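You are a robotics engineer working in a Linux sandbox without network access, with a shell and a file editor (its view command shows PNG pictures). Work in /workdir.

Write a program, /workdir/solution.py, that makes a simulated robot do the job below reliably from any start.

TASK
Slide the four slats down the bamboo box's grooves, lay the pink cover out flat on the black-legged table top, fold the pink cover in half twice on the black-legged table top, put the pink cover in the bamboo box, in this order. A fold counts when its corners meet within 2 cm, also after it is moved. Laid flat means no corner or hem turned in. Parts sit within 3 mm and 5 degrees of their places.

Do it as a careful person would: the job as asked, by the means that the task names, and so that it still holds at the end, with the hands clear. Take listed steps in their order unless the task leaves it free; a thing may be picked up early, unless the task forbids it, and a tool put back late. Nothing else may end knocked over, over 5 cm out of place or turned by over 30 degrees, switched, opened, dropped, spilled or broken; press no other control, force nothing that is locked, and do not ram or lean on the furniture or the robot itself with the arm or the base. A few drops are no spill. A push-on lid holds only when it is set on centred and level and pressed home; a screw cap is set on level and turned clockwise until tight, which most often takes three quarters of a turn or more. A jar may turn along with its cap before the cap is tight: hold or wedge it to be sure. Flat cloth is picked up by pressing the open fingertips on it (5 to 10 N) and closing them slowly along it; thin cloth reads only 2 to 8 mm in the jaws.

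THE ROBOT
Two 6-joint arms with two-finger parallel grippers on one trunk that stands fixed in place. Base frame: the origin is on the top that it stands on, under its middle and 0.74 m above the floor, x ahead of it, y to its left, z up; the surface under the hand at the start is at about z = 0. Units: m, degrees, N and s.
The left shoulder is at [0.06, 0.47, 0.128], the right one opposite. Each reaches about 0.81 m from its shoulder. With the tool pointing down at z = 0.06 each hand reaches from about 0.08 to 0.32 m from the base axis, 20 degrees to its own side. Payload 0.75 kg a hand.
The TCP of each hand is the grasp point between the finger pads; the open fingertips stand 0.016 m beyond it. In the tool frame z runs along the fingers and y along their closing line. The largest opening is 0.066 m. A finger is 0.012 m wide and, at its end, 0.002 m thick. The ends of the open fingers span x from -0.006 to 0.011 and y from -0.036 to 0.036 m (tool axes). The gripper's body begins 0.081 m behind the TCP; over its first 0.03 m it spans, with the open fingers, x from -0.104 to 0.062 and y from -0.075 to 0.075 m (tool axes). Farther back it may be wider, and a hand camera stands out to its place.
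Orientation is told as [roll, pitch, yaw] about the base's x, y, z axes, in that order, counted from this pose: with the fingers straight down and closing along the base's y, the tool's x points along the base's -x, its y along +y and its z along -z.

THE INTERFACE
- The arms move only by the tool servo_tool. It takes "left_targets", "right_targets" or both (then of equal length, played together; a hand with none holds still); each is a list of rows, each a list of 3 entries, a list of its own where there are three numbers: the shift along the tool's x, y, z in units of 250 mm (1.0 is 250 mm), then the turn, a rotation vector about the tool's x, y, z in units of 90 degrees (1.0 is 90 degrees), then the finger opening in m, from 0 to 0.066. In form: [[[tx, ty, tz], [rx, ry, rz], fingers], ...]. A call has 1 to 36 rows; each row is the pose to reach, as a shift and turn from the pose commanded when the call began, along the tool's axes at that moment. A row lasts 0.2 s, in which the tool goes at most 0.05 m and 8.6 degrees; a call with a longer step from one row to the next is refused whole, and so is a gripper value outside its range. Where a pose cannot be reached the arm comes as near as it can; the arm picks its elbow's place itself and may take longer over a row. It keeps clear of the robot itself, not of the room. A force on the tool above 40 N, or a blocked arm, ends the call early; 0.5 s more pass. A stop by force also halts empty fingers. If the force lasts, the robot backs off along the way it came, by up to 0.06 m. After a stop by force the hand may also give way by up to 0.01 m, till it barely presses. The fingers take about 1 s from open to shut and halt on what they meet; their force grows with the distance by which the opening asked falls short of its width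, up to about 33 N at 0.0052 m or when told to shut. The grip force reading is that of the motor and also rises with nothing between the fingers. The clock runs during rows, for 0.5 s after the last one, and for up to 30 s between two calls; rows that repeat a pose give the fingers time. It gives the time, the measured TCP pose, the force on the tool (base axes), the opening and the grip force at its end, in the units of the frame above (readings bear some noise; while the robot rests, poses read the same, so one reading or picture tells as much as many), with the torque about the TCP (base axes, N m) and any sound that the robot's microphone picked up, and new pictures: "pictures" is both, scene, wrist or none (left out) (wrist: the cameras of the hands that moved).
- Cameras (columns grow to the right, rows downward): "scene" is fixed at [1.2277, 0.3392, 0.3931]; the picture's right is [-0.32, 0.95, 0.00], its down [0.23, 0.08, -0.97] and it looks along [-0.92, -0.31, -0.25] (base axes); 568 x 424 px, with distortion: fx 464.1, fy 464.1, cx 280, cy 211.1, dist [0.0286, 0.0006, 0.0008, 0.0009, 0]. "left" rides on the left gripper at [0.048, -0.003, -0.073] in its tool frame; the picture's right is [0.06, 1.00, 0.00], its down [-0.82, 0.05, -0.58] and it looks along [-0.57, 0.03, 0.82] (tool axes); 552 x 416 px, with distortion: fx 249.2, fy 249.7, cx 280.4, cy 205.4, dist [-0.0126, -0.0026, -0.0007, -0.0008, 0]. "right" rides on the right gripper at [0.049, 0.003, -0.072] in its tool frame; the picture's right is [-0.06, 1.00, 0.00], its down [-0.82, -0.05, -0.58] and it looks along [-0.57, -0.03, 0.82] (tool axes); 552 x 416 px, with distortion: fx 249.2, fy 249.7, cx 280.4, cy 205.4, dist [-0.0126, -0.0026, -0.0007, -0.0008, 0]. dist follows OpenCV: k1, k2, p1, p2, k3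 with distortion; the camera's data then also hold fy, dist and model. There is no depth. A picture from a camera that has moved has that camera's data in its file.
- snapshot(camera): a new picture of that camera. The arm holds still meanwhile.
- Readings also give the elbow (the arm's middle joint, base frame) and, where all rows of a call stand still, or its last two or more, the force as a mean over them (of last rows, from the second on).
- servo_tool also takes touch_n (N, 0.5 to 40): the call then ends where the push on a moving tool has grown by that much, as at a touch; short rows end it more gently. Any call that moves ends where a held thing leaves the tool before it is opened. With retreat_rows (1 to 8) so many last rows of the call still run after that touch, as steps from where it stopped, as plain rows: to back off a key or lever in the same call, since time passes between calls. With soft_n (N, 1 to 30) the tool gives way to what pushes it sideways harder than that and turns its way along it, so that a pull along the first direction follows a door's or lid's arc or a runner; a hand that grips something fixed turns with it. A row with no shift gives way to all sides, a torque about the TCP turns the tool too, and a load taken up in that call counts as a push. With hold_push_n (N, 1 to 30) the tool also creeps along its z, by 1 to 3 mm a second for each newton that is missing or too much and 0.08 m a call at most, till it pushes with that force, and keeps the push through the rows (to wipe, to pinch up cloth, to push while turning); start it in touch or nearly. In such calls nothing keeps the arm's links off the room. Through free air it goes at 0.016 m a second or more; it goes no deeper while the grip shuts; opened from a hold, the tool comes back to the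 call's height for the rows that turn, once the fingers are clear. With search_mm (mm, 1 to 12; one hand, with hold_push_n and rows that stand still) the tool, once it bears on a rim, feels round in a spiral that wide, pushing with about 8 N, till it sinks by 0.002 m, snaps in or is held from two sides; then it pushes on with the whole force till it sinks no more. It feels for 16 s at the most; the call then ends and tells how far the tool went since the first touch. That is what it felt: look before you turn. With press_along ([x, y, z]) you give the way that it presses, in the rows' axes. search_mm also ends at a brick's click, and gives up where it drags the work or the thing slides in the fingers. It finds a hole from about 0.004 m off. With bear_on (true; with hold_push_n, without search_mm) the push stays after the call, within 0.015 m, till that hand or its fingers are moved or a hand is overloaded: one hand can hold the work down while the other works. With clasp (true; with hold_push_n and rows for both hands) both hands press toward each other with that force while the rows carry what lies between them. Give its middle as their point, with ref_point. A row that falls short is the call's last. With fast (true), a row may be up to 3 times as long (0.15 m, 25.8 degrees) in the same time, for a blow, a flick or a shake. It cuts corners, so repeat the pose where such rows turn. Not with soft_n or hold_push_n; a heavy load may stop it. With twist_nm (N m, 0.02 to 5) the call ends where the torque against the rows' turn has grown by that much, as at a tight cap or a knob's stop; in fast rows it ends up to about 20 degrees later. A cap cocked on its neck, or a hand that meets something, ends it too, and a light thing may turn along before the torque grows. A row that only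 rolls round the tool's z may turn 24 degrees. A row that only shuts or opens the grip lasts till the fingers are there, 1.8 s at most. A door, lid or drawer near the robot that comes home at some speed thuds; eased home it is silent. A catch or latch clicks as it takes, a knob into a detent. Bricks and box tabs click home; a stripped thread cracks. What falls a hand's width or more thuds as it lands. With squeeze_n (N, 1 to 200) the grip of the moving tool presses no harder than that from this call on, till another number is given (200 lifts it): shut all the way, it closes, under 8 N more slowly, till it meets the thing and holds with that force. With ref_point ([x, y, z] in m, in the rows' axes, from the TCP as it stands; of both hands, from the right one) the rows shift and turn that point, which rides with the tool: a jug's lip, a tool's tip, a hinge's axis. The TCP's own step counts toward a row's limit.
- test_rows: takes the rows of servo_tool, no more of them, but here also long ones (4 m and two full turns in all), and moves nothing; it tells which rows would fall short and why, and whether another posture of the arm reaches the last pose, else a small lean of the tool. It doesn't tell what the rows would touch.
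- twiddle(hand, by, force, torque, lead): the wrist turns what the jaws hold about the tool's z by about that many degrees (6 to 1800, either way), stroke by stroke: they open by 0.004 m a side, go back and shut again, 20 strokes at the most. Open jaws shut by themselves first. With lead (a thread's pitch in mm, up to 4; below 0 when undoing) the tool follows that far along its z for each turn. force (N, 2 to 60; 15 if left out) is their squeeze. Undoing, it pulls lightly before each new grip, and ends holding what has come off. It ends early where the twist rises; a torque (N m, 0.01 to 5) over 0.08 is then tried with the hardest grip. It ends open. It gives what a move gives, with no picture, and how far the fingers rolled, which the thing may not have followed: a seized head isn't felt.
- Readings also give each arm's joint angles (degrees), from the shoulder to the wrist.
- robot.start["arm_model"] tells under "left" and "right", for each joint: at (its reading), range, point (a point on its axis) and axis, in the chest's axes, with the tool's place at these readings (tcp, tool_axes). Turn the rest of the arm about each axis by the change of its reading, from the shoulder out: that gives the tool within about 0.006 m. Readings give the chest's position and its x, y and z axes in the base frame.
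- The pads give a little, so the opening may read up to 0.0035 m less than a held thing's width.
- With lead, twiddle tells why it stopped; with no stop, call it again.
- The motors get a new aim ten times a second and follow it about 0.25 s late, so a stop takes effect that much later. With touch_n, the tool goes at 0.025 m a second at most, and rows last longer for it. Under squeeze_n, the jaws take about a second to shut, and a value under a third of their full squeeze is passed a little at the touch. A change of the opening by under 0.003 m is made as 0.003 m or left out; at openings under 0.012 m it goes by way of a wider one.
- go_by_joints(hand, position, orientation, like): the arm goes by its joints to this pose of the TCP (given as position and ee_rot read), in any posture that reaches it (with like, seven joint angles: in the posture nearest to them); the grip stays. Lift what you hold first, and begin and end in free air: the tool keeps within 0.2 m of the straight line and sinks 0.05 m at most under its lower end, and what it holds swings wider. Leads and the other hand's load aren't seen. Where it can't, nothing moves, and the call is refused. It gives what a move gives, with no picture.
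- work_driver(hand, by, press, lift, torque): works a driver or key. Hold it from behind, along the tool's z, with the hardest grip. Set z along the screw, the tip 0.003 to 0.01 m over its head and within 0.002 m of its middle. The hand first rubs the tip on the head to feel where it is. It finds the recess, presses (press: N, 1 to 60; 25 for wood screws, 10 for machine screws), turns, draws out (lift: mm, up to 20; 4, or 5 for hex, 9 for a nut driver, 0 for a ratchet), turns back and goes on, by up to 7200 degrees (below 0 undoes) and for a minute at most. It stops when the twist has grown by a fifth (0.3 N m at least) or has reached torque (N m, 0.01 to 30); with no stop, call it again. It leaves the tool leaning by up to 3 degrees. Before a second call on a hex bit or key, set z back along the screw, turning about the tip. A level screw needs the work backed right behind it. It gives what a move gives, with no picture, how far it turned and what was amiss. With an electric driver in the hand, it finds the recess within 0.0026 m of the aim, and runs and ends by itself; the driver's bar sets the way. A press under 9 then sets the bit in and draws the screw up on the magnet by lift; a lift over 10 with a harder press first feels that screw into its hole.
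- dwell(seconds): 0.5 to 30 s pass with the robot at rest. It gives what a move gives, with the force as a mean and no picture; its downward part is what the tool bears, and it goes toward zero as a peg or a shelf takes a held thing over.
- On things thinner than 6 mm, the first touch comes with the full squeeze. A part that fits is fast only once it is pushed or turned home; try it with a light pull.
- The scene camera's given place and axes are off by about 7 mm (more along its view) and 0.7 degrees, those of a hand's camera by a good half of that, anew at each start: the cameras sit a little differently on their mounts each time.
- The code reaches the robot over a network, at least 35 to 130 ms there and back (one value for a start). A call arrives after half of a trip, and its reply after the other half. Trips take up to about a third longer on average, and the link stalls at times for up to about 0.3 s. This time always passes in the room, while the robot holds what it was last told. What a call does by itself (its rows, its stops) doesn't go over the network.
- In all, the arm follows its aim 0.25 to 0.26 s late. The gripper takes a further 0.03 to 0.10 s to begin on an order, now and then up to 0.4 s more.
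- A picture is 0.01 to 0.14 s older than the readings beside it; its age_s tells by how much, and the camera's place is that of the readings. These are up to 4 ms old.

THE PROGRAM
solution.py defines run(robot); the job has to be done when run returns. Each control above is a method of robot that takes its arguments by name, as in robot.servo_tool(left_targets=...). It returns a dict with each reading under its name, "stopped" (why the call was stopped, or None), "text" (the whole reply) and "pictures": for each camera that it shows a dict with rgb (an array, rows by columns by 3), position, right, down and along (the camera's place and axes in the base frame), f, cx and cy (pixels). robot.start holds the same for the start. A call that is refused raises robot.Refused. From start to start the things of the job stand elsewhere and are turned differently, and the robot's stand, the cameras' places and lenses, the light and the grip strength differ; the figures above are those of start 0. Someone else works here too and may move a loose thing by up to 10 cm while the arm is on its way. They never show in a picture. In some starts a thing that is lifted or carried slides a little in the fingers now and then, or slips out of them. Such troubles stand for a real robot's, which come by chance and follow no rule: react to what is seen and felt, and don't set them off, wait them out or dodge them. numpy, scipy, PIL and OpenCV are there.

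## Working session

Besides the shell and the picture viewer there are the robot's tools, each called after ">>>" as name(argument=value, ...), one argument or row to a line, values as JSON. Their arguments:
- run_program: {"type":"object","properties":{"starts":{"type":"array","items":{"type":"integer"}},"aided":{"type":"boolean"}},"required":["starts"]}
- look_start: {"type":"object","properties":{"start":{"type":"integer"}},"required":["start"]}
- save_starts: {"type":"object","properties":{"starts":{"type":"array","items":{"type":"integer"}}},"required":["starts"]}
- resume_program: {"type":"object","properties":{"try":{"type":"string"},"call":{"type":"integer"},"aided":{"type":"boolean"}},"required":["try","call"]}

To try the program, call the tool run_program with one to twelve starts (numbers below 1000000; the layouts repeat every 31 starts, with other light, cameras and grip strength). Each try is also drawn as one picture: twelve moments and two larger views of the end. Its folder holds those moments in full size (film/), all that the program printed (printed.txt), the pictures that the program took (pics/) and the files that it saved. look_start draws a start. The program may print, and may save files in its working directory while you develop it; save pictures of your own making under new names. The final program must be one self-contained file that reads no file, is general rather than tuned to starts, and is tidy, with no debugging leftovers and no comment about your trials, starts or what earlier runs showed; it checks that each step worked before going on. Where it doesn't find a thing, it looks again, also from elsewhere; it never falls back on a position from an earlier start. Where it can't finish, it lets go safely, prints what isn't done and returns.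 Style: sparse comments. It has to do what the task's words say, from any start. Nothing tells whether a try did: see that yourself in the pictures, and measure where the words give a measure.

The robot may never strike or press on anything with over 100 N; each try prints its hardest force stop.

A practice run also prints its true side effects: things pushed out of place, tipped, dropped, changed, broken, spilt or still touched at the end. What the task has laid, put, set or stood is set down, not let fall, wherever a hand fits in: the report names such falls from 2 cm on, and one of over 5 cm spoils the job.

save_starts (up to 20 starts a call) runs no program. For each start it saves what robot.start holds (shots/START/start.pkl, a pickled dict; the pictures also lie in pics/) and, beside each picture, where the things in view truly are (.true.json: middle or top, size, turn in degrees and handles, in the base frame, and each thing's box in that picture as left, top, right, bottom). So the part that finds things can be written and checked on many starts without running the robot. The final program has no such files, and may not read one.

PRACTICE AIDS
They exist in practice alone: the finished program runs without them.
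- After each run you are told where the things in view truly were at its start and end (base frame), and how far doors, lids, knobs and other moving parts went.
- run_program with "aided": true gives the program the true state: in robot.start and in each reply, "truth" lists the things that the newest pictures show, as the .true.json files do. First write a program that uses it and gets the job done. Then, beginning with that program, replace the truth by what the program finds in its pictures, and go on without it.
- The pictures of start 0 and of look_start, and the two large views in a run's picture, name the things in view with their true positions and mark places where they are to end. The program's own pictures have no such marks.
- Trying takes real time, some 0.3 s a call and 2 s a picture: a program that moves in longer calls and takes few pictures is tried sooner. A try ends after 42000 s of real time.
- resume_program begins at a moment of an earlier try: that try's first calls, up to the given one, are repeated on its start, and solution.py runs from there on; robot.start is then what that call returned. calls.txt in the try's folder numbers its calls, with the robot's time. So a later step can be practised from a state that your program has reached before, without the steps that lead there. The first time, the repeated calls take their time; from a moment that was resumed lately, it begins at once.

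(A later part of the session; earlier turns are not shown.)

```bash
cd /workdir && cat exp/d0.py exp/d2.py | head -520
```

```text
SIDE = 0.376

def tips(p, yaw, pitch=0, roll=0):
    return tool(p, yaw, pitch, roll) @ shift(z=-TIP)

def flat(p):
    return np.array([p[0], p[1], 0.0])

def leaning(p, yaw, lean):
    """Shut fingertips at p, the hand leaning toward the level vector lean by its length in degrees."""
    return pose(p, rot(np.cross(UP, np.radians(lean)))) @ tips((0, 0, 0), yaw)

def across(u, near):
    return near + wrap(heading(u) + 90 - near, 180)

def pinch(rig, bites, push=6, follow=1.0):
    """bites: arm -> (pin point, inward, yaw, width, lean)"""
    starts, ways = {}, {}
    for a, (pin, u, yaw, w, lean) in bites.items():
        T = leaning(pin, yaw, -lean * u)
        ways[a] = np.sign(T[:3, 1] @ u)
        starts[a] = T @ shift(y=-ways[a] * w / 2)
    above = {a: shift(z=0.014) @ T for a, T in starts.items()}
    rig.move({a: [shift(z=0.03) @ T, T] for a, T in above.items()}, grip={a: b[3] for a, b in bites.items()})
    rig.settle(above, 0.002, tries=3)
    rig.move({a: shift(z=0.001) @ T for a, T in starts.items()}, step=0.004)
    shut = np.clip((np.arange(15) - 4) / 9, 0, 1)
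    plans = {a: [(pose(follow * b[1] * (b[3] - 0.005) / 2 * s) @ a.aim, b[3] * (1 - g), a.lean, a.goal) for s, g in zip(shut[1:], shut)] for a, b in bites.items()}
    if not rig.play(plans, 0.0, dict(hold_push_n=push)):
        rig.grip({a: 0.0 for a in bites})
    log('PINCH', [(a.name, a.width, r1((carry(a.pose, (0, 0, TIP)) - b[0]) * 1e3)) for a, b in bites.items()])

def overview(rig, tag, cams=('scene', 'left', 'right')):
    rig.move({a: tool((0.31, 0.25 * a.side - 0.05, 0.32), -90 * a.side, -8 - 6 * (a.side > 0)) for a in rig.arms}, grip=0.066, hold=2)
    return film(rig, tag, cams)

def inward(c, k):
    return unit(flat(unit(c[(k + 1) % 4] - c[k]) + unit(c[k - 1] - c[k])))

def order(c):
    """near-left, near-right, far-right, far-left"""
    m = c.mean(0)
    return c[np.argsort([(heading(p - m) - 90) % 360 for p in c])]

def spreads(tag, c):
    d = [np.linalg.norm(a - b) for a, b in itertools.combinations(c, 2)]
    e = [np.linalg.norm(flat(a - b)) for a, b in itertools.combinations(c, 2)]
    log('SPREAD', tag, r1(max(d) * 1e3), r1(max(e) * 1e3))

def fold1(rig, c, w=0.046, d=0.038, short=0.003):
    ends = {rig.left: (3, 0), rig.right: (2, 1)}
    bites = {a: (flat(c[k]) + d * inward(c, k) + 0.003 * UP, inward(c, k), across(inward(c, k), -45 * a.side), w, 3) for a, (k, j) in ends.items()}
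    pinch(rig, bites)
    rig.move({a: shift(z=0.02) @ leaning(b[0], b[2], -3 * b[1]) for a, b in bites.items()}, step=0.02, trust=0)
    n = order(film(rig, 'f1lifted', ('scene', 'left', 'right')))
    log('   shift', r1((n - c)[:2, :2] * 1e3), [r1(carry(inv(a.pose), n[k]) * 1e3) for a, (k, j) in ends.items()])
    paths = {}
    for a, (k, j) in ends.items():
        p0, p1 = flat(bites[a][0]), flat(n[j]) + d * inward(c, j)
        way = unit(p1 - p0)
        p1 = p1 - short * way
        paths[a] = [leaning(p0 + s * (p1 - p0) + z * UP, bites[a][2] - 90 * a.side * min(1, 1.15 * s), l * way - 20 * math.sin(math.pi * s) * np.array([0, -a.side, 0]))
                    for s, z, l in ((0.1, 0.065, 0), (0.3, 0.115, 0), (0.5, 0.13, 0), (0.7, 0.09, 5), (0.87, 0.04, 12), (1, 0.014, 15))]
    log([[round(a.margin(T)) for T in p] for a, p in paths.items()])
    rig.move({a: p[:3] for a, p in paths.items()}, step=0.025, trust=0)
    rig.move({a: p[3:] for a, p in paths.items()}, step=0.015, trust=0, hold=1)
    film(rig, 'f1down')
    log([r1((a.pose - a.goal)[:3, 3] * 1e3) for a in rig.arms])
    rig.grip({a: 0.03 for a in rig.arms})
    rig.move({a: [pose(-0.02 * inward(c, j) + 0.025 * UP) @ a.goal, shift(z=0.09) @ a.goal] for a, (k, j) in ends.items()}, step=0.015)

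def fold2(rig, start, end, w=0.05, d=0.04):
    a = rig.left
    u = unit(flat(end - start)); yaw = across(u, 0)
    rig.move({rig.right: tool((0.36, -0.36, 0.2), 125, -30)}, grip=0.066)
    p0, p1 = flat(start) + d * u, flat(end) - (d + 0.012) * u + 0.006 * np.cross(UP, u)
    pinch(rig, {a: (p0 + 0.007 * UP, u, yaw, w, 9)})
    rig.move({a: leaning(p0 + 0.025 * UP, yaw, -9 * u)}, step=0.02, trust=0)
    film(rig, 'f2lifted', ('scene', 'left', 'right'))
    path = [leaning(p0 + s * (p1 - p0) + UP * z, yaw, r * u) for s, z, r in ((0.08, 0.07, -5), (0.25, 0.125, 0), (0.5, 0.15, -8), (0.72, 0.13, -24), (0.87, 0.085, -31), (0.95, 0.05, -33), (1, 0.034, -33))]
    log([round(a.margin(T)) for T in path])
    rig.move({a: path[:3]}, step=0.025)
    film(rig, 'f2mid', ('scene', 'right'))
    rig.move({a: path[3:]}, step=0.015, hold=1)
    film(rig, 'f2down', ('scene', 'right'))
    log(r1((a.pose - a.goal)[:3, 3] * 1e3))
    release(rig, {a: u})

def edge_bites(rig, left, right, u, w, d, inset, z=0.003, lean=3):
    along = unit(flat(left - right))
    return {a: (flat(p) + d * u - a.side * inset * along + z * UP, u, across(u, -90 * a.side), w, lean) for a, p in ((rig.left, left), (rig.right, right))}

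def pair(rig, middle, half, yaw=0, tilt=0, lean=0):
    F = pose(middle) @ turn(yaw=yaw)
    return {a: F @ shift(y=half * a.side) @ turn(pitch=lean) @ tips((0, 0, 0), -90 * a.side, -tilt) for a in rig.arms}

def track(rig, goals, **kw):
    log('margins', [[round(a.margin(g[a])) for g in goals] for a in goals[0]])
    return rig.move({a: [g[a] for g in goals] for a in goals[0]}, trust=0, **kw)

def relay(rig, c, w=0.044, d=0.035, inset=0.015, y=-0.035):
    e = unit(flat(c[0] - c[1])); u = np.array([e[1], -e[0], 0])
    b = edge_bites(rig, c[0], c[1], u, w, d, inset)
    pinch(rig, b)
    lay(rig, b, SIDE / 2 - inset + 0.002, y, u)

def lay(rig, b, half, y, u=None):
    m = (b[rig.left][0] + b[rig.right][0]) / 2
    if u is None:
        rig.move({a: leaning(x[0] + 0.07 * UP, x[2], np.zeros(3)) for a, x in b.items()}, step=0.02, trust=0)
    track(rig, [pair(rig, m + 0.04 * UP, half, heading(u)) if u is not None else pair(rig, (0.3, y, 0.2), half - 0.01, 0, 25), pair(rig, (0.13, y, 0.25), half, 0, 15 if u is not None else 30), pair(rig, (0.08, y, 0.37), half, 0, 32)], hold=3, step=0.03)
    film(rig, 'hang')
    path = [pair(rig, (x, y, z), half, 0, t, l) for x, z, t, l in ((0.12, 0.345, 30, 0), (0.22, 0.27, 25, 0), (0.34, 0.15, 12, 3), (0.44, 0.05, 3, 3), (0.485, 0.012, 0, 3))]
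    track(rig, path[:2], step=0.025)
    track(rig, path[2:], step=0.02, hold=1)
    film(rig, 'laid')
    log([(r1((a.pose - a.goal)[:3, 3] * 1e3), r1(a.force)) for a in rig.arms])
    release(rig, {a: np.array([0.5, 0, 0]) for a in rig.arms}, 0.03)

def fold1e(rig, c, w=0.044, d=0.035, inset=0.015, short=0.004):
    e = unit(flat(c[3] - c[2])); u = -np.array([e[1], -e[0], 0])
    b = edge_bites(rig, c[3], c[2], u, w, d, inset)
    pinch(rig, b)
    half = SIDE / 2 - inset + 0.001
    p0 = flat(b[rig.left][0] + b[rig.right][0]) / 2
    track(rig, [pair(rig, p0 + 0.03 * UP, half, heading(-u))])
    n = order(film(rig, 'f1lifted', ('scene', 'left', 'right')))
    e = unit(flat(n[0] - n[1])); v = np.array([e[1], -e[0], 0])
    p1 = flat(n[0] + n[1]) / 2 + (d + short) * v - 0.005 * e
    path = [pair(rig, p0 + s * (p1 - p0) + z * UP, half, heading(-u + s * (v + u)), 0, -l)
            for s, z, l in ((0.08, 0.07, 0), (0.25, 0.125, 0), (0.5, 0.15, 0), (0.72, 0.125, 10), (0.87, 0.075, 15), (0.95, 0.035, 18), (1, 0.02, 18))]
    track(rig, path[:3], step=0.025)
    track(rig, path[3:], step=0.015, hold=1)
    film(rig, 'f1down')
    log([(r1((a.pose - a.goal)[:3, 3] * 1e3), r1(carry(a.pose, (0, 0, TIP)) * 1e3)) for a in rig.arms])
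    release(rig, {a: -v for a in rig.arms})

def release(rig, ways, width=0.024):
    rig.grip({a: [0.013, width, width] for a in ways})
    rig.move({a: [pose(0.008 * u + 0.015 * UP) @ a.goal, pose(0.02 * u + 0.04 * UP) @ a.goal, shift(z=0.1) @ a.goal] for a, u in ways.items()}, step=0.012, trust=0)

def stow(rig, site, corner, u, v, k=0, w=0.058, d=0.045, inset=0.028, lean=16, swing=40):
    """corner: where the four corners meet; u: inward across the pinched edge; v: along it"""
    a = rig.right
    rig.move({rig.left: tool((0.36, 0.05, 0.25), -100, -25)}, grip=0.066)
    box = site.places['box']
    S = pose(flat(corner), np.column_stack([u, np.cross(UP, u), UP]))
    pin = np.array([d, inset, 0]); yaw = 90
    pinch(rig, {a: (carry(S, pin) + 0.016 * UP, u, heading(u) + yaw, w, lean)})
    far = np.array([0.188, 0.188, 0]) - pin; length = np.linalg.norm(far)
    at = lambda S, s, z, sw, l=0: S @ leaning(pin + s * unit(far) + z * UP, yaw, np.array([-l, sw, 0]))
    arc = [(0, 0.035, 0, lean), (0.03, 0.09, 0.3 * swing, 5), (0.1, 0.17, 0.7 * swing, 0), (0.16, 0.225, swing, 0)]
    rig.move({a: at(S, *arc[0])}, step=0.015)
    film(rig, 'slifted', ('scene', 'left', 'right'))
    log([round(a.margin(at(S, *p))) for p in arc])
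    rig.move({a: [at(S, *p) for p in arc[1:]] + [at(S, 0.16, 0.31, swing)]}, step=0.02)
    film(rig, 'shang', ('scene', 'left'))
    B = box @ turn(yaw=90 * k) @ shift(-0.094, -0.094, FLOOR)
    down = [(0.21, 0.3, swing), (0.21, 0.235, swing), (0.15, 0.19, 0.85 * swing), (0.08, 0.125, 0.5 * swing), (0.025, 0.06, 0.15 * swing, 4), (0, 0.025, 0, 6)]
    log([round(a.margin(at(B, *p))) for p in down])
    rig.move({a: at(B, *down[0])}, step=0.025, hold=4)
    rig.move({a: at(B, *down[1])}, step=0.02, hold=3)
    film(rig, 'sin', ('scene', 'left'))
    rig.move({a: [at(B, *p) for p in down[2:4]]}, step=0.012)
    film(rig, 'smid', ('scene', 'left'))
    rig.move({a: [at(B, *p) for p in down[4:]]}, step=0.012, hold=1)
    film(rig, 'sdown', ('scene', 'left'))
    release(rig, {a: -0.3 * B[:3, 0]}, 0.028)
    rig.move({a: vantage(box[:3, 3] + [0.02, 0, 0], 0, 5, 0.33)}, grip=0.066, hold=2)
    spreads('end', film(rig, 'end', ('scene', 'right')))

def reaching(arm, p, yaw, lean=np.zeros(3), need=10):
    home = unit(flat(arm.shoulder - p))
    for extra in range(0, 61, 3):
        T = leaning(p, yaw, lean + extra * home)
        if arm.margin(T) > need:
            break
    return T

def stowd(rig, site, corner, u, k=0, w=0.066, d=0.058, lean=7, push=10):
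    a = rig.right
    rig.move({rig.left: tool((0.36, 0.05, 0.25), -100, -25)}, grip=0.066)
    box = site.places['box']
    pin = flat(corner) + d * u; yaw = across(u, 135)
    pinch(rig, {a: (pin + 0.012 * UP, u, yaw, w, lean)}, push)
    rig.move({a: reaching(a, pin + 0.015 * u + 0.07 * UP, yaw)}, step=0.015)
    c = film(rig, 'slifted', ('scene', 'left', 'right'))
    log('in tool', r1(carry(inv(a.pose), c) * 1e3), a.width)
    rig.move({a: [reaching(a, pin + s * u + z * UP, yaw) for s, z in ((0.06, 0.15), (0.11, 0.23), (0.11, 0.3))]}, step=0.02)
    film(rig, 'shang', ('scene', 'left'))
    v = (box @ turn(yaw=45 + 90 * k))[:3, 0]; yaw += wrap(heading(v) - heading(u))
    end = box[:3, 3] + FLOOR * UP - (0.133 - d) * v
    down = [reaching(a, end + s * v + z * UP, yaw, -l * v) for s, z, l in ((0.17, 0.295, 0), (0.205, 0.235, 0), (0.15, 0.19, 0), (0.08, 0.125, 5), (0.025, 0.06, 8), (0, 0.028, 8))]
    log([round(a.margin(T)) for T in down])
    rig.move({a: down[0]}, step=0.025, hold=4)
    rig.move({a: down[1]}, step=0.02, hold=3)
    film(rig, 'sin', ('scene', 'left'))
    rig.move({a: down[2:4]}, step=0.012)
    film(rig, 'smid', ('scene', 'left'))
    rig.move({a: down[4:]}, step=0.012, hold=1)
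    film(rig, 'sdown', ('scene', 'left'))
    release(rig, {a: -0.3 * v}, 0.03)
    rig.move({a: vantage(box[:3, 3] + [0.02, 0, 0], 0, 5, 0.33)}, grip=0.066, hold=2)
    spreads('end', film(rig, 'end', ('scene', 'right')))

def make_room(rig, site):
    arm = site.nearest['rack']; s = arm.side
    rack = site.places['rack']
    rack = rack @ turn(yaw=180 * (rack[0, 0] < 0))
    edge = (s * carry(rack, [(a * RACK_HALF[0], b * RACK_HALF[1], 0) for a in (-1, 1) for b in (-1, 1)])[:, 1]).min()
    wall = (s * carry(site.places['box'], [(a * BOX_HALF, b * BOX_HALF, 0) for a in (-1, 1) for b in (-1, 1)])[:, 1]).max()
    need = min(0.035, SIDE + 0.06 - (edge - wall))
    log('ROOM', edge, wall, need)
    if need > 0.008:
        yaw = heading(rack[:3, 0])
        spot = rack @ shift(-s * 0.035 * np.clip(yaw / 10, -1, 1), -s * 0.1, 0.012)
        T = spot @ tips((0, -s * 0.015, 0), 0)
        rig.move({arm: [shift(z=0.07) @ T, T]}, grip=0.0)
        rig.move({arm: shift(y=s * (0.017 + need)) @ T}, step=0.008)
        rig.move({arm: [shift(y=s * need) @ T, shift(y=s * need, z=0.1) @ T]})
        edge += need
    return s * min((edge + wall) / 2, wall + SIDE / 2 + 0.04)

def fold2b(rig, l, r, w=0.052, d=0.043, near=0.02, far=0.16, two=True):
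    """l, r: the corner pairs"""
    L, R = rig.left, rig.right
    u = unit(flat(r - l)); v = np.cross(UP, u)
    spots = {R: near, L: far} if two else {R: near}
    yaws = {R: across(u, 180), L: across(u, 0)}
    p0 = {a: flat(l) + d * u + s * v for a, s in spots.items()}
    p1 = {a: flat(r) - (d + 0.006) * u + s * v for a, s in spots.items()}
    if not two: rig.move({L: tool((0.36, 0.2, 0.25), -130, -25)})
    log('margins', [round(a.margin(leaning(p0[a] + z * UP - w / 2 * u, yaws[a], -5 * u))) for a in spots for z in (0.007, 0.06)])
    rig.move({a: reaching(a, p0[a] + 0.1 * UP + 0.03 * u + (a is L) * 0.03 * v, yaws[a]) for a in spots})
    pinch(rig, {a: (p0[a] + 0.006 * UP, u, yaws[a], w, 5) for a in spots}, 8)
    paths = {a: [reaching(a, p0[a] + s * (p1[a] - p0[a]) + UP * z, yaws[a], (a is R) * k * u, 6) for s, z, k in ((0.01, 0.03, 0), (0.08, 0.07, 0), (0.25, 0.125, 0), (0.5, 0.15, 5), (0.72, 0.13, 10), (0.87, 0.085, 10), (0.95, 0.05, 8), (1, 0.032, 5))] for a in spots}
    log([[(round(a.margin(T)), round(math.degrees(math.acos(-T[2, 2])))) for T in p] for a, p in paths.items()])
    rig.move({a: p[:4] for a, p in paths.items()}, step=0.025, trust=0)
    film(rig, 'f2mid')
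    rig.move({a: p[4:] for a, p in paths.items()}, step=0.015, hold=1, trust=0)
    film(rig, 'f2down', ('scene', 'left', 'right'))
    log([r1((a.pose - a.goal)[:3, 3] * 1e3) for a in spots])
    release(rig, {a: 0.5 * u for a in spots})

def fold2c(rig, l, r, w=0.052, d=0.043, near=0.045):
    a = rig.left
    u = unit(flat(r - l)); v = np.cross(UP, u); yaw = across(u, 0)
    p0, p1 = flat(l) + d * u + near * v, flat(r) - (d + 0.012) * u + near * v
    rig.move({rig.right: tool((0.36, -0.36, 0.2), 125, -30), a: leaning(p0 + 0.1 * UP, yaw, 0 * u)}, grip=0.066)
    pinch(rig, {a: (p0 + 0.006 * UP, u, yaw, w, 5)}, 8)
    path = [reaching(a, p0 + s * (p1 - p0) + UP * z, yaw, 0 * u, 6) for s, z in ((0.01, 0.03), (0.08, 0.07), (0.25, 0.125), (0.5, 0.15), (0.72, 0.13), (0.87, 0.085), (0.95, 0.05), (1, 0.032))]
    log([(round(a.margin(T)), round(math.degrees(math.acos(-T[2, 2])))) for T in path])
    rig.move({a: path[:4]}, step=0.025, trust=0)
    film(rig, 'f2mid', ('scene', 'right'))
    rig.move({a: path[4:]}, step=0.015, hold=1, trust=0)
    film(rig, 'f2down', ('scene', 'right'))
    log(r1((a.pose - a.goal)[:3, 3] * 1e3))
    a.goal = path[-1]
    rig.grip({a: [0.013, 0.024, 0.024]})
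    rig.move({a: [reaching(a, p1 + s * u + z * UP, yaw, 0 * u, 6) for s, z in ((0.006, 0.045), (0.012, 0.07), (-0.02, 0.12))]}, step=0.012, trust=0)
SIDE = 0.376

def tips(p, yaw, pitch=0, roll=0):
    return tool(p, yaw, pitch, roll) @ shift(z=-TIP)

def flat(p):
    return np.array([p[0], p[1], 0.0])

def leaning(p, yaw, lean):
    """Shut fingertips at p, the hand leaning toward the level vector lean by its length in degrees."""
    return pose(p, rot(np.cross(UP, np.radians(lean)))) @ tips((0, 0, 0), yaw)

def across(u, near):
    return near + wrap(heading(u) + 90 - near, 180)

def pinch(rig, bites, push=6, follow=1.0):
    """bites: arm -> (pin point, inward, yaw, width, lean)"""
    starts, ways = {}, {}
    for a, (pin, u, yaw, w, lean) in bites.items():
        T = leaning(pin, yaw, -lean * u)
        ways[a] = np.sign(T[:3, 1] @ u)
        starts[a] = T @ shift(y=-ways[a] * w / 2)
    above = {a: shift(z=0.014) @ T for a, T in starts.items()}
    rig.move({a: [shift(z=0.05) @ T, T] for a, T in above.items()}, grip={a: b[3] for a, b in bites.items()})
    rig.settle(above, 0.002, tries=3)
    rig.move({a: shift(z=0.001) @ T for a, T in starts.items()}, step=0.004)
    shut = np.clip((np.arange(15) - 4) / 9, 0, 1)
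    plans = {a: [(pose(follow * b[1] * (b[3] - 0.005) / 2 * s) @ a.aim, b[3] * (1 - g), a.lean, a.goal) for s, g in zip(shut[1:], shut)] for a, b in bites.items()}
    if not rig.play(plans, 0.0, dict(hold_push_n=push)):
        rig.grip({a: 0.0 for a in bites})
    log('PINCH', [(a.name, a.width, r1((carry(a.pose, (0, 0, TIP)) - b[0]) * 1e3)) for a, b in bites.items()])

def overview(rig, tag, cams=('scene', 'left', 'right')):
    rig.move({a: tool((0.31, 0.25 * a.side - 0.05, 0.32), -90 * a.side, -8 - 6 * (a.side > 0)) for a in rig.arms}, grip=0.066, hold=2)
    return film(rig, tag, cams)

def inward(c, k):
    return unit(flat(unit(c[(k + 1) % 4] - c[k]) + unit(c[k - 1] - c[k])))

def order(c):
    """near-left, near-right, far-right, far-left"""
    m = c.mean(0)
    return c[np.argsort([(heading(p - m) - 90) % 360 for p in c])]

def spreads(tag, c):
    d = [np.linalg.norm(a - b) for a, b in itertools.combinations(c, 2)]
    e = [np.linalg.norm(flat(a - b)) for a, b in itertools.combinations(c, 2)]
    log('SPREAD', tag, r1(max(d) * 1e3), r1(max(e) * 1e3))

def fold1(rig, c, w=0.046, d=0.038, short=0.003):
    ends = {rig.left: (3, 0), rig.right: (2, 1)}
    bites = {a: (flat(c[k]) + d * inward(c, k) + 0.003 * UP, inward(c, k), across(inward(c, k), -45 * a.side), w, 3) for a, (k, j) in ends.items()}
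    pinch(rig, bites)
    rig.move({a: shift(z=0.02) @ leaning(b[0], b[2], -3 * b[1]) for a, b in bites.items()}, step=0.02, trust=0)
    n = order(film(rig, 'f1lifted', ('scene', 'left', 'right')))
    log('   shift', r1((n - c)[:2, :2] * 1e3), [r1(carry(inv(a.pose), n[k]) * 1e3) for a, (k, j) in ends.items()])
    paths = {}
    for a, (k, j) in ends.items():
        p0, p1 = flat(bites[a][0]), flat(n[j]) + d * inward(c, j)
        way = unit(p1 - p0)
        p1 = p1 - short * way
        paths[a] = [leaning(p0 + s * (p1 - p0) + z * UP, bites[a][2] - 90 * a.side * min(1, 1.15 * s), l * way - 20 * math.sin(math.pi * s) * np.array([0, -a.side, 0]))
                    for s, z, l in ((0.1, 0.065, 0), (0.3, 0.115, 0), (0.5, 0.13, 0), (0.7, 0.09, 5), (0.87, 0.04, 12), (1, 0.014, 15))]
    log([[round(a.margin(T)) for T in p] for a, p in paths.items()])
    rig.move({a: p[:3] for a, p in paths.items()}, step=0.025, trust=0)
    rig.move({a: p[3:] for a, p in paths.items()}, step=0.015, trust=0, hold=1)
    film(rig, 'f1down')
    log([r1((a.pose - a.goal)[:3, 3] * 1e3) for a in rig.arms])
    rig.grip({a: 0.03 for a in rig.arms})
    rig.move({a: [pose(-0.02 * inward(c, j) + 0.025 * UP) @ a.goal, shift(z=0.09) @ a.goal] for a, (k, j) in ends.items()}, step=0.015)

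def fold2(rig, start, end, w=0.05, d=0.04):
    a = rig.left
    u = unit(flat(end - start)); yaw = across(u, 0)
    rig.move({rig.right: tool((0.36, -0.36, 0.2), 125, -30)}, grip=0.066)
    p0, p1 = flat(start) + d * u, flat(end) - (d + 0.012) * u + 0.006 * np.cross(UP, u)
    pinch(rig, {a: (p0 + 0.007 * UP, u, yaw, w, 9)})
    rig.move({a: leaning(p0 + 0.025 * UP, yaw, -9 * u)}, step=0.02, trust=0)
    film(rig, 'f2lifted', ('scene', 'left', 'right'))
    path = [leaning(p0 + s * (p1 - p0) + UP * z, yaw, r * u) for s, z, r in ((0.08, 0.07, -5), (0.25, 0.125, 0), (0.5, 0.15, -8), (0.72, 0.13, -24), (0.87, 0.085, -31), (0.95, 0.05, -33), (1, 0.034, -33))]
    log([round(a.margin(T)) for T in path])
    rig.move({a: path[:3]}, step=0.025)
    film(rig, 'f2mid', ('scene', 'right'))
    rig.move({a: path[3:]}, step=0.015, hold=1)
    film(rig, 'f2down', ('scene', 'right'))
    log(r1((a.pose - a.goal)[:3, 3] * 1e3))
    release(rig, {a: u})

def edge_bites(rig, left, right, u, w, d, inset, z=0.003, lean=3):
    along = unit(flat(left - right))
    return {a: (flat(p) + d * u - a.side * inset * along + z * UP, u, across(u, -90 * a.side), w, lean) for a, p in ((rig.left, left), (rig.right, right))}

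def pair(rig, middle, half, yaw=0, tilt=0, lean=0):
    F = pose(middle) @ turn(yaw=yaw)
    return {a: F @ shift(y=half * a.side) @ turn(pitch=lean) @ tips((0, 0, 0), -90 * a.side, -tilt) for a in rig.arms}

def track(rig, goals, **kw):
    log('margins', [[round(a.margin(g[a])) for g in goals] for a in goals[0]])
    return rig.move({a: [g[a] for g in goals] for a in goals[0]}, trust=0, **kw)

def relay(rig, c, w=0.044, d=0.035, inset=0.015, y=-0.035):
    e = unit(flat(c[0] - c[1])); u = np.array([e[1], -e[0], 0])
    b = edge_bites(rig, c[0], c[1], u, w, d, inset)
    pinch(rig, b)
    lay(rig, b, SIDE / 2 - inset + 0.002, y, u)

def lay(rig, b, half, y, u=None):
    m = (b[rig.left][0] + b[rig.right][0]) / 2
    if u is None:
        rig.move({a: leaning(x[0] + 0.07 * UP, x[2], np.zeros(3)) for a, x in b.items()}, step=0.02, trust=0)
    track(rig, [pair(rig, m + 0.04 * UP, half, heading(u)) if u is not None else pair(rig, (0.3, y, 0.2), half - 0.01, 0, 25), pair(rig, (0.13, y, 0.25), half, 0, 15 if u is not None else 30), pair(rig, (0.08, y, 0.37), half, 0, 32)], hold=3, step=0.03)
    film(rig, 'hang')
    path = [pair(rig, (x, y, z), half, 0, t, l) for x, z, t, l in ((0.12, 0.345, 30, 0), (0.22, 0.27, 25, 0), (0.34, 0.15, 12, 3), (0.44, 0.05, 3, 3), (0.485, 0.012, 0, 3))]
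    track(rig, path[:2], step=0.025)
    track(rig, path[2:], step=0.02, hold=1)
    film(rig, 'laid')
    log([(r1((a.pose - a.goal)[:3, 3] * 1e3), r1(a.force)) for a in rig.arms])
    release(rig, {a: np.array([0.5, 0, 0]) for a in rig.arms}, 0.03)

def fold1e(rig, c, w=0.044, d=0.035, inset=0.015, short=0.004):
    e = unit(flat(c[3] - c[2])); u = -np.array([e[1], -e[0], 0])
    b = edge_bites(rig, c[3], c[2], u, w, d, inset)
    pinch(rig, b)
    half = SIDE / 2 - inset + 0.001
    p0 = flat(b[rig.left][0] + b[rig.right][0]) / 2
    track(rig, [pair(rig, p0 + 0.03 * UP, half, heading(-u))])
    n = order(film(rig, 'f1lifted', ('scene', 'left', 'right')))
    e = unit(flat(n[0] - n[1])); v = np.array([e[1], -e[0], 0])
    p1 = flat(n[0] + n[1]) / 2 + (d + short) * v - 0.005 * e
    path = [pair(rig, p0 + s * (p1 - p0) + z * UP, half, heading(-u + s * (v + u)), 0, -l)
            for s, z, l in ((0.08, 0.07, 0), (0.25, 0.125, 0), (0.5, 0.15, 0), (0.72, 0.125, 10), (0.87, 0.075, 15), (0.95, 0.035, 18), (1, 0.02, 18))]
    track(rig, path[:3], step=0.025)
    track(rig, path[3:], step=0.015, hold=1)
    film(rig, 'f1down')
    log([(r1((a.pose - a.goal)[:3, 3] * 1e3), r1(carry(a.pose, (0, 0, TIP)) * 1e3)) for a in rig.arms])
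    release(rig, {a: -v for a in rig.arms})

def release(rig, ways, width=0.024):
    rig.grip({a: [0.013, width, width] for a in ways})
    rig.move({a: [pose(0.008 * u + 0.015 * UP) @ a.goal, pose(0.02 * u + 0.04 * UP) @ a.goal, shift(z=0.1) @ a.goal] for a, u in ways.items()}, step=0.012, trust=0)

def stow(rig, site, corner, u, v, k=0, w=0.058, d=0.045, inset=0.028, lean=16, swing=40):
    """corner: where the four corners meet; u: inward across the pinched edge; v: along it"""
    a = rig.right
    rig.move({rig.left: tool((0.36, 0.05, 0.25), -100, -25)}, grip=0.066)
    box = site.places['box']
    S = pose(flat(corner), np.column_stack([u, np.cross(UP, u), UP]))
    pin = np.array([d, inset, 0]); yaw = 90
    pinch(rig, {a: (carry(S, pin) + 0.016 * UP, u, heading(u) + yaw, w, lean)})
    far = np.array([0.188, 0.188, 0]) - pin; length = np.linalg.norm(far)
    at = lambda S, s, z, sw, l=0: S @ leaning(pin + s * unit(far) + z * UP, yaw, np.array([-l, sw, 0]))
    arc = [(0, 0.035, 0, lean), (0.03, 0.09, 0.3 * swing, 5), (0.1, 0.17, 0.7 * swing, 0), (0.16, 0.225, swing, 0)]
    rig.move({a: at(S, *arc[0])}, step=0.015)
    film(rig, 'slifted', ('scene', 'left', 'right'))
    log([round(a.margin(at(S, *p))) for p in arc])
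    rig.move({a: [at(S, *p) for p in arc[1:]] + [at(S, 0.16, 0.31, swing)]}, step=0.02)
    film(rig, 'shang', ('scene', 'left'))
    B = box @ turn(yaw=90 * k) @ shift(-0.094, -0.094, FLOOR)
    down = [(0.21, 0.3, swing), (0.21, 0.235, swing), (0.15, 0.19, 0.85 * swing), (0.08, 0.125, 0.5 * swing), (0.025, 0.06, 0.15 * swing, 4), (0, 0.025, 0, 6)]
    log([round(a.margin(at(B, *p))) for p in down])
    rig.move({a: at(B, *down[0])}, step=0.025, hold=4)
    rig.move({a: at(B, *down[1])}, step=0.02, hold=3)
    film(rig, 'sin', ('scene', 'left'))
    rig.move({a: [at(B, *p) for p in down[2:4]]}, step=0.012)
    film(rig, 'smid', ('scene', 'left'))
    rig.move({a: [at(B, *p) for p in down[4:]]}, step=0.012, hold=1)
    film(rig, 'sdown', ('scene', 'left'))
    release(rig, {a: -0.3 * B[:3, 0]}, 0.028)
    rig.move({a: vantage(box[:3, 3] + [0.02, 0, 0], 0, 5, 0.33)}, grip=0.066, hold=2)
    spreads('end', film(rig, 'end', ('scene', 'right')))

def reaching(arm, p, yaw, lean=np.zeros(3), need=10):
    home = unit(flat(arm.shoulder - p))
    for extra in range(0, 61, 3):
        T = leaning(p, yaw, lean + extra * home)
        if arm.margin(T) > need:
            break
    return T

def stowd(rig, site, corner, u, k=0, w=0.066, d=0.058, lean=7, push=10):
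    a = rig.right
    rig.move({rig.left: tool((0.36, 0.05, 0.25), -100, -25)}, grip=0.066)
    box = site.places['box']
    pin = flat(corner) + d * u; yaw = across(u, 135)
    pinch(rig, {a: (pin + 0.012 * UP, u, yaw, w, lean)}, push)
    rig.move({a: reaching(a, pin + 0.015 * u + 0.07 * UP, yaw)}, step=0.015)
    c = film(rig, 'slifted', ('scene', 'left', 'right'))
    log('in tool', r1(carry(inv(a.pose), c) * 1e3), a.width)
    rig.move({a: [reaching(a, pin + s * u + z * UP, yaw) for s, z in ((0.06, 0.15), (0.11, 0.23), (0.11, 0.3))]}, step=0.02)
    film(rig, 'shang', ('scene', 'left'))
    v = (box @ turn(yaw=45 + 90 * k))[:3, 0]; yaw += wrap(heading(v) - heading(u))
    end = box[:3, 3] + FLOOR * UP - (0.133 - d) * v
    down = [reaching(a, end + s * v + z * UP, yaw, -l * v) for s, z, l in ((0.17, 0.295, 0), (0.205, 0.235, 0), (0.15, 0.19, 0), (0.08, 0.125, 5), (0.025, 0.06, 8), (0, 0.028, 8))]
    log([round(a.margin(T)) for T in down])
    rig.move({a: down[0]}, step=0.025, hold=4)
    rig.move({a: down[1]}, step=0.02, hold=3)
    film(rig, 'sin', ('scene', 'left'))
    rig.move({a: down[2:4]}, step=0.012)
    film(rig, 'smid', ('scene', 'left'))
    rig.move({a: down[4:]}, step=0.012, hold=1)
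    film(rig, 'sdown', ('scene', 'left'))
    release(rig, {a: -0.3 * v}, 0.03)
    rig.move({a: vantage(box[:3, 3] + [0.02, 0, 0], 0, 5, 0.33)}, grip=0.066, hold=2)
    spreads('end', film(rig, 'end', ('scene', 'right')))

def make_room(rig, site):
    arm = site.nearest['rack']; s = arm.side
    rack = site.places['rack']
    rack = rack @ turn(yaw=180 * (rack[0, 0] < 0))
    edge = (s * carry(rack, [(a * RACK_HALF[0], b * RACK_HALF[1], 0) for a in (-1, 1) for b in (-1, 1)])[:, 1]).min()
    wall = (s * carry(site.places['box'], [(a * BOX_HALF, b * BOX_HALF, 0) for a in (-1, 1) for b in (-1, 1)])[:, 1]).max()
    need = min(0.035, SIDE + 0.06 - (edge - wall))
    log('ROOM', edge, wall, need)
    if need > 0.008:
        yaw = heading(rack[:3, 0])
        spot = rack @ shift(-s * 0.035 * np.clip(yaw / 10, -1, 1), -s * 0.1, 0.012)
        T = spot @ tips((0, -s * 0.015, 0), 0)
        rig.move({arm: [shift(z=0.07) @ T, T]}, grip=0.0)
        rig.move({arm: shift(y=s * (0.017 + need)) @ T}, step=0.008)
        rig.move({arm: [shift(y=s * need) @ T, shift(y=s * need, z=0.1) @ T]})
        edge += need
    return s * min((edge + wall) / 2, wall + SIDE / 2 + 0.04)
def run(robot):
    rig = Rig(robot); site = Site(rig); site.survey(); L, R = rig.left, rig.right
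    y = -0.04
    c = overview(rig, 'heap'); mark('heap', rig, site)
    ul = unit([-0.45, -0.9, 0]); ur = unit([0.75, 0.66, 0])
    b = {a: (flat(p) + 0.04 * u + 0.004 * UP, u, across(u, -90 * a.side), 0.05, 3) for a, p, u in ((L, c[3], ul), (R, c[2], ur))}
    pinch(rig, b)
    lay(rig, b, 0.163, -0.06)
    c = order(overview(rig, 'flat1')); mark('flat1', rig, site)
    relay(rig, c, y=-0.06)
    c = order(overview(rig, 'flat2')); mark('flat2', rig, site)
    fold1e(rig, c)
    t = overview(rig, 'fold1'); mark('fold1', rig, site)
    l, r = t[t[:, 1] > 0].mean(0), t[t[:, 1] < 0].mean(0)
    e = unit(flat(l - r)); u = np.array([e[1], -e[0], 0])
    fold2(rig, l + 0.085 * u, r + 0.085 * u)
    spreads('fold2', overview(rig, 'fold2')); mark('fold2', rig, site)
```

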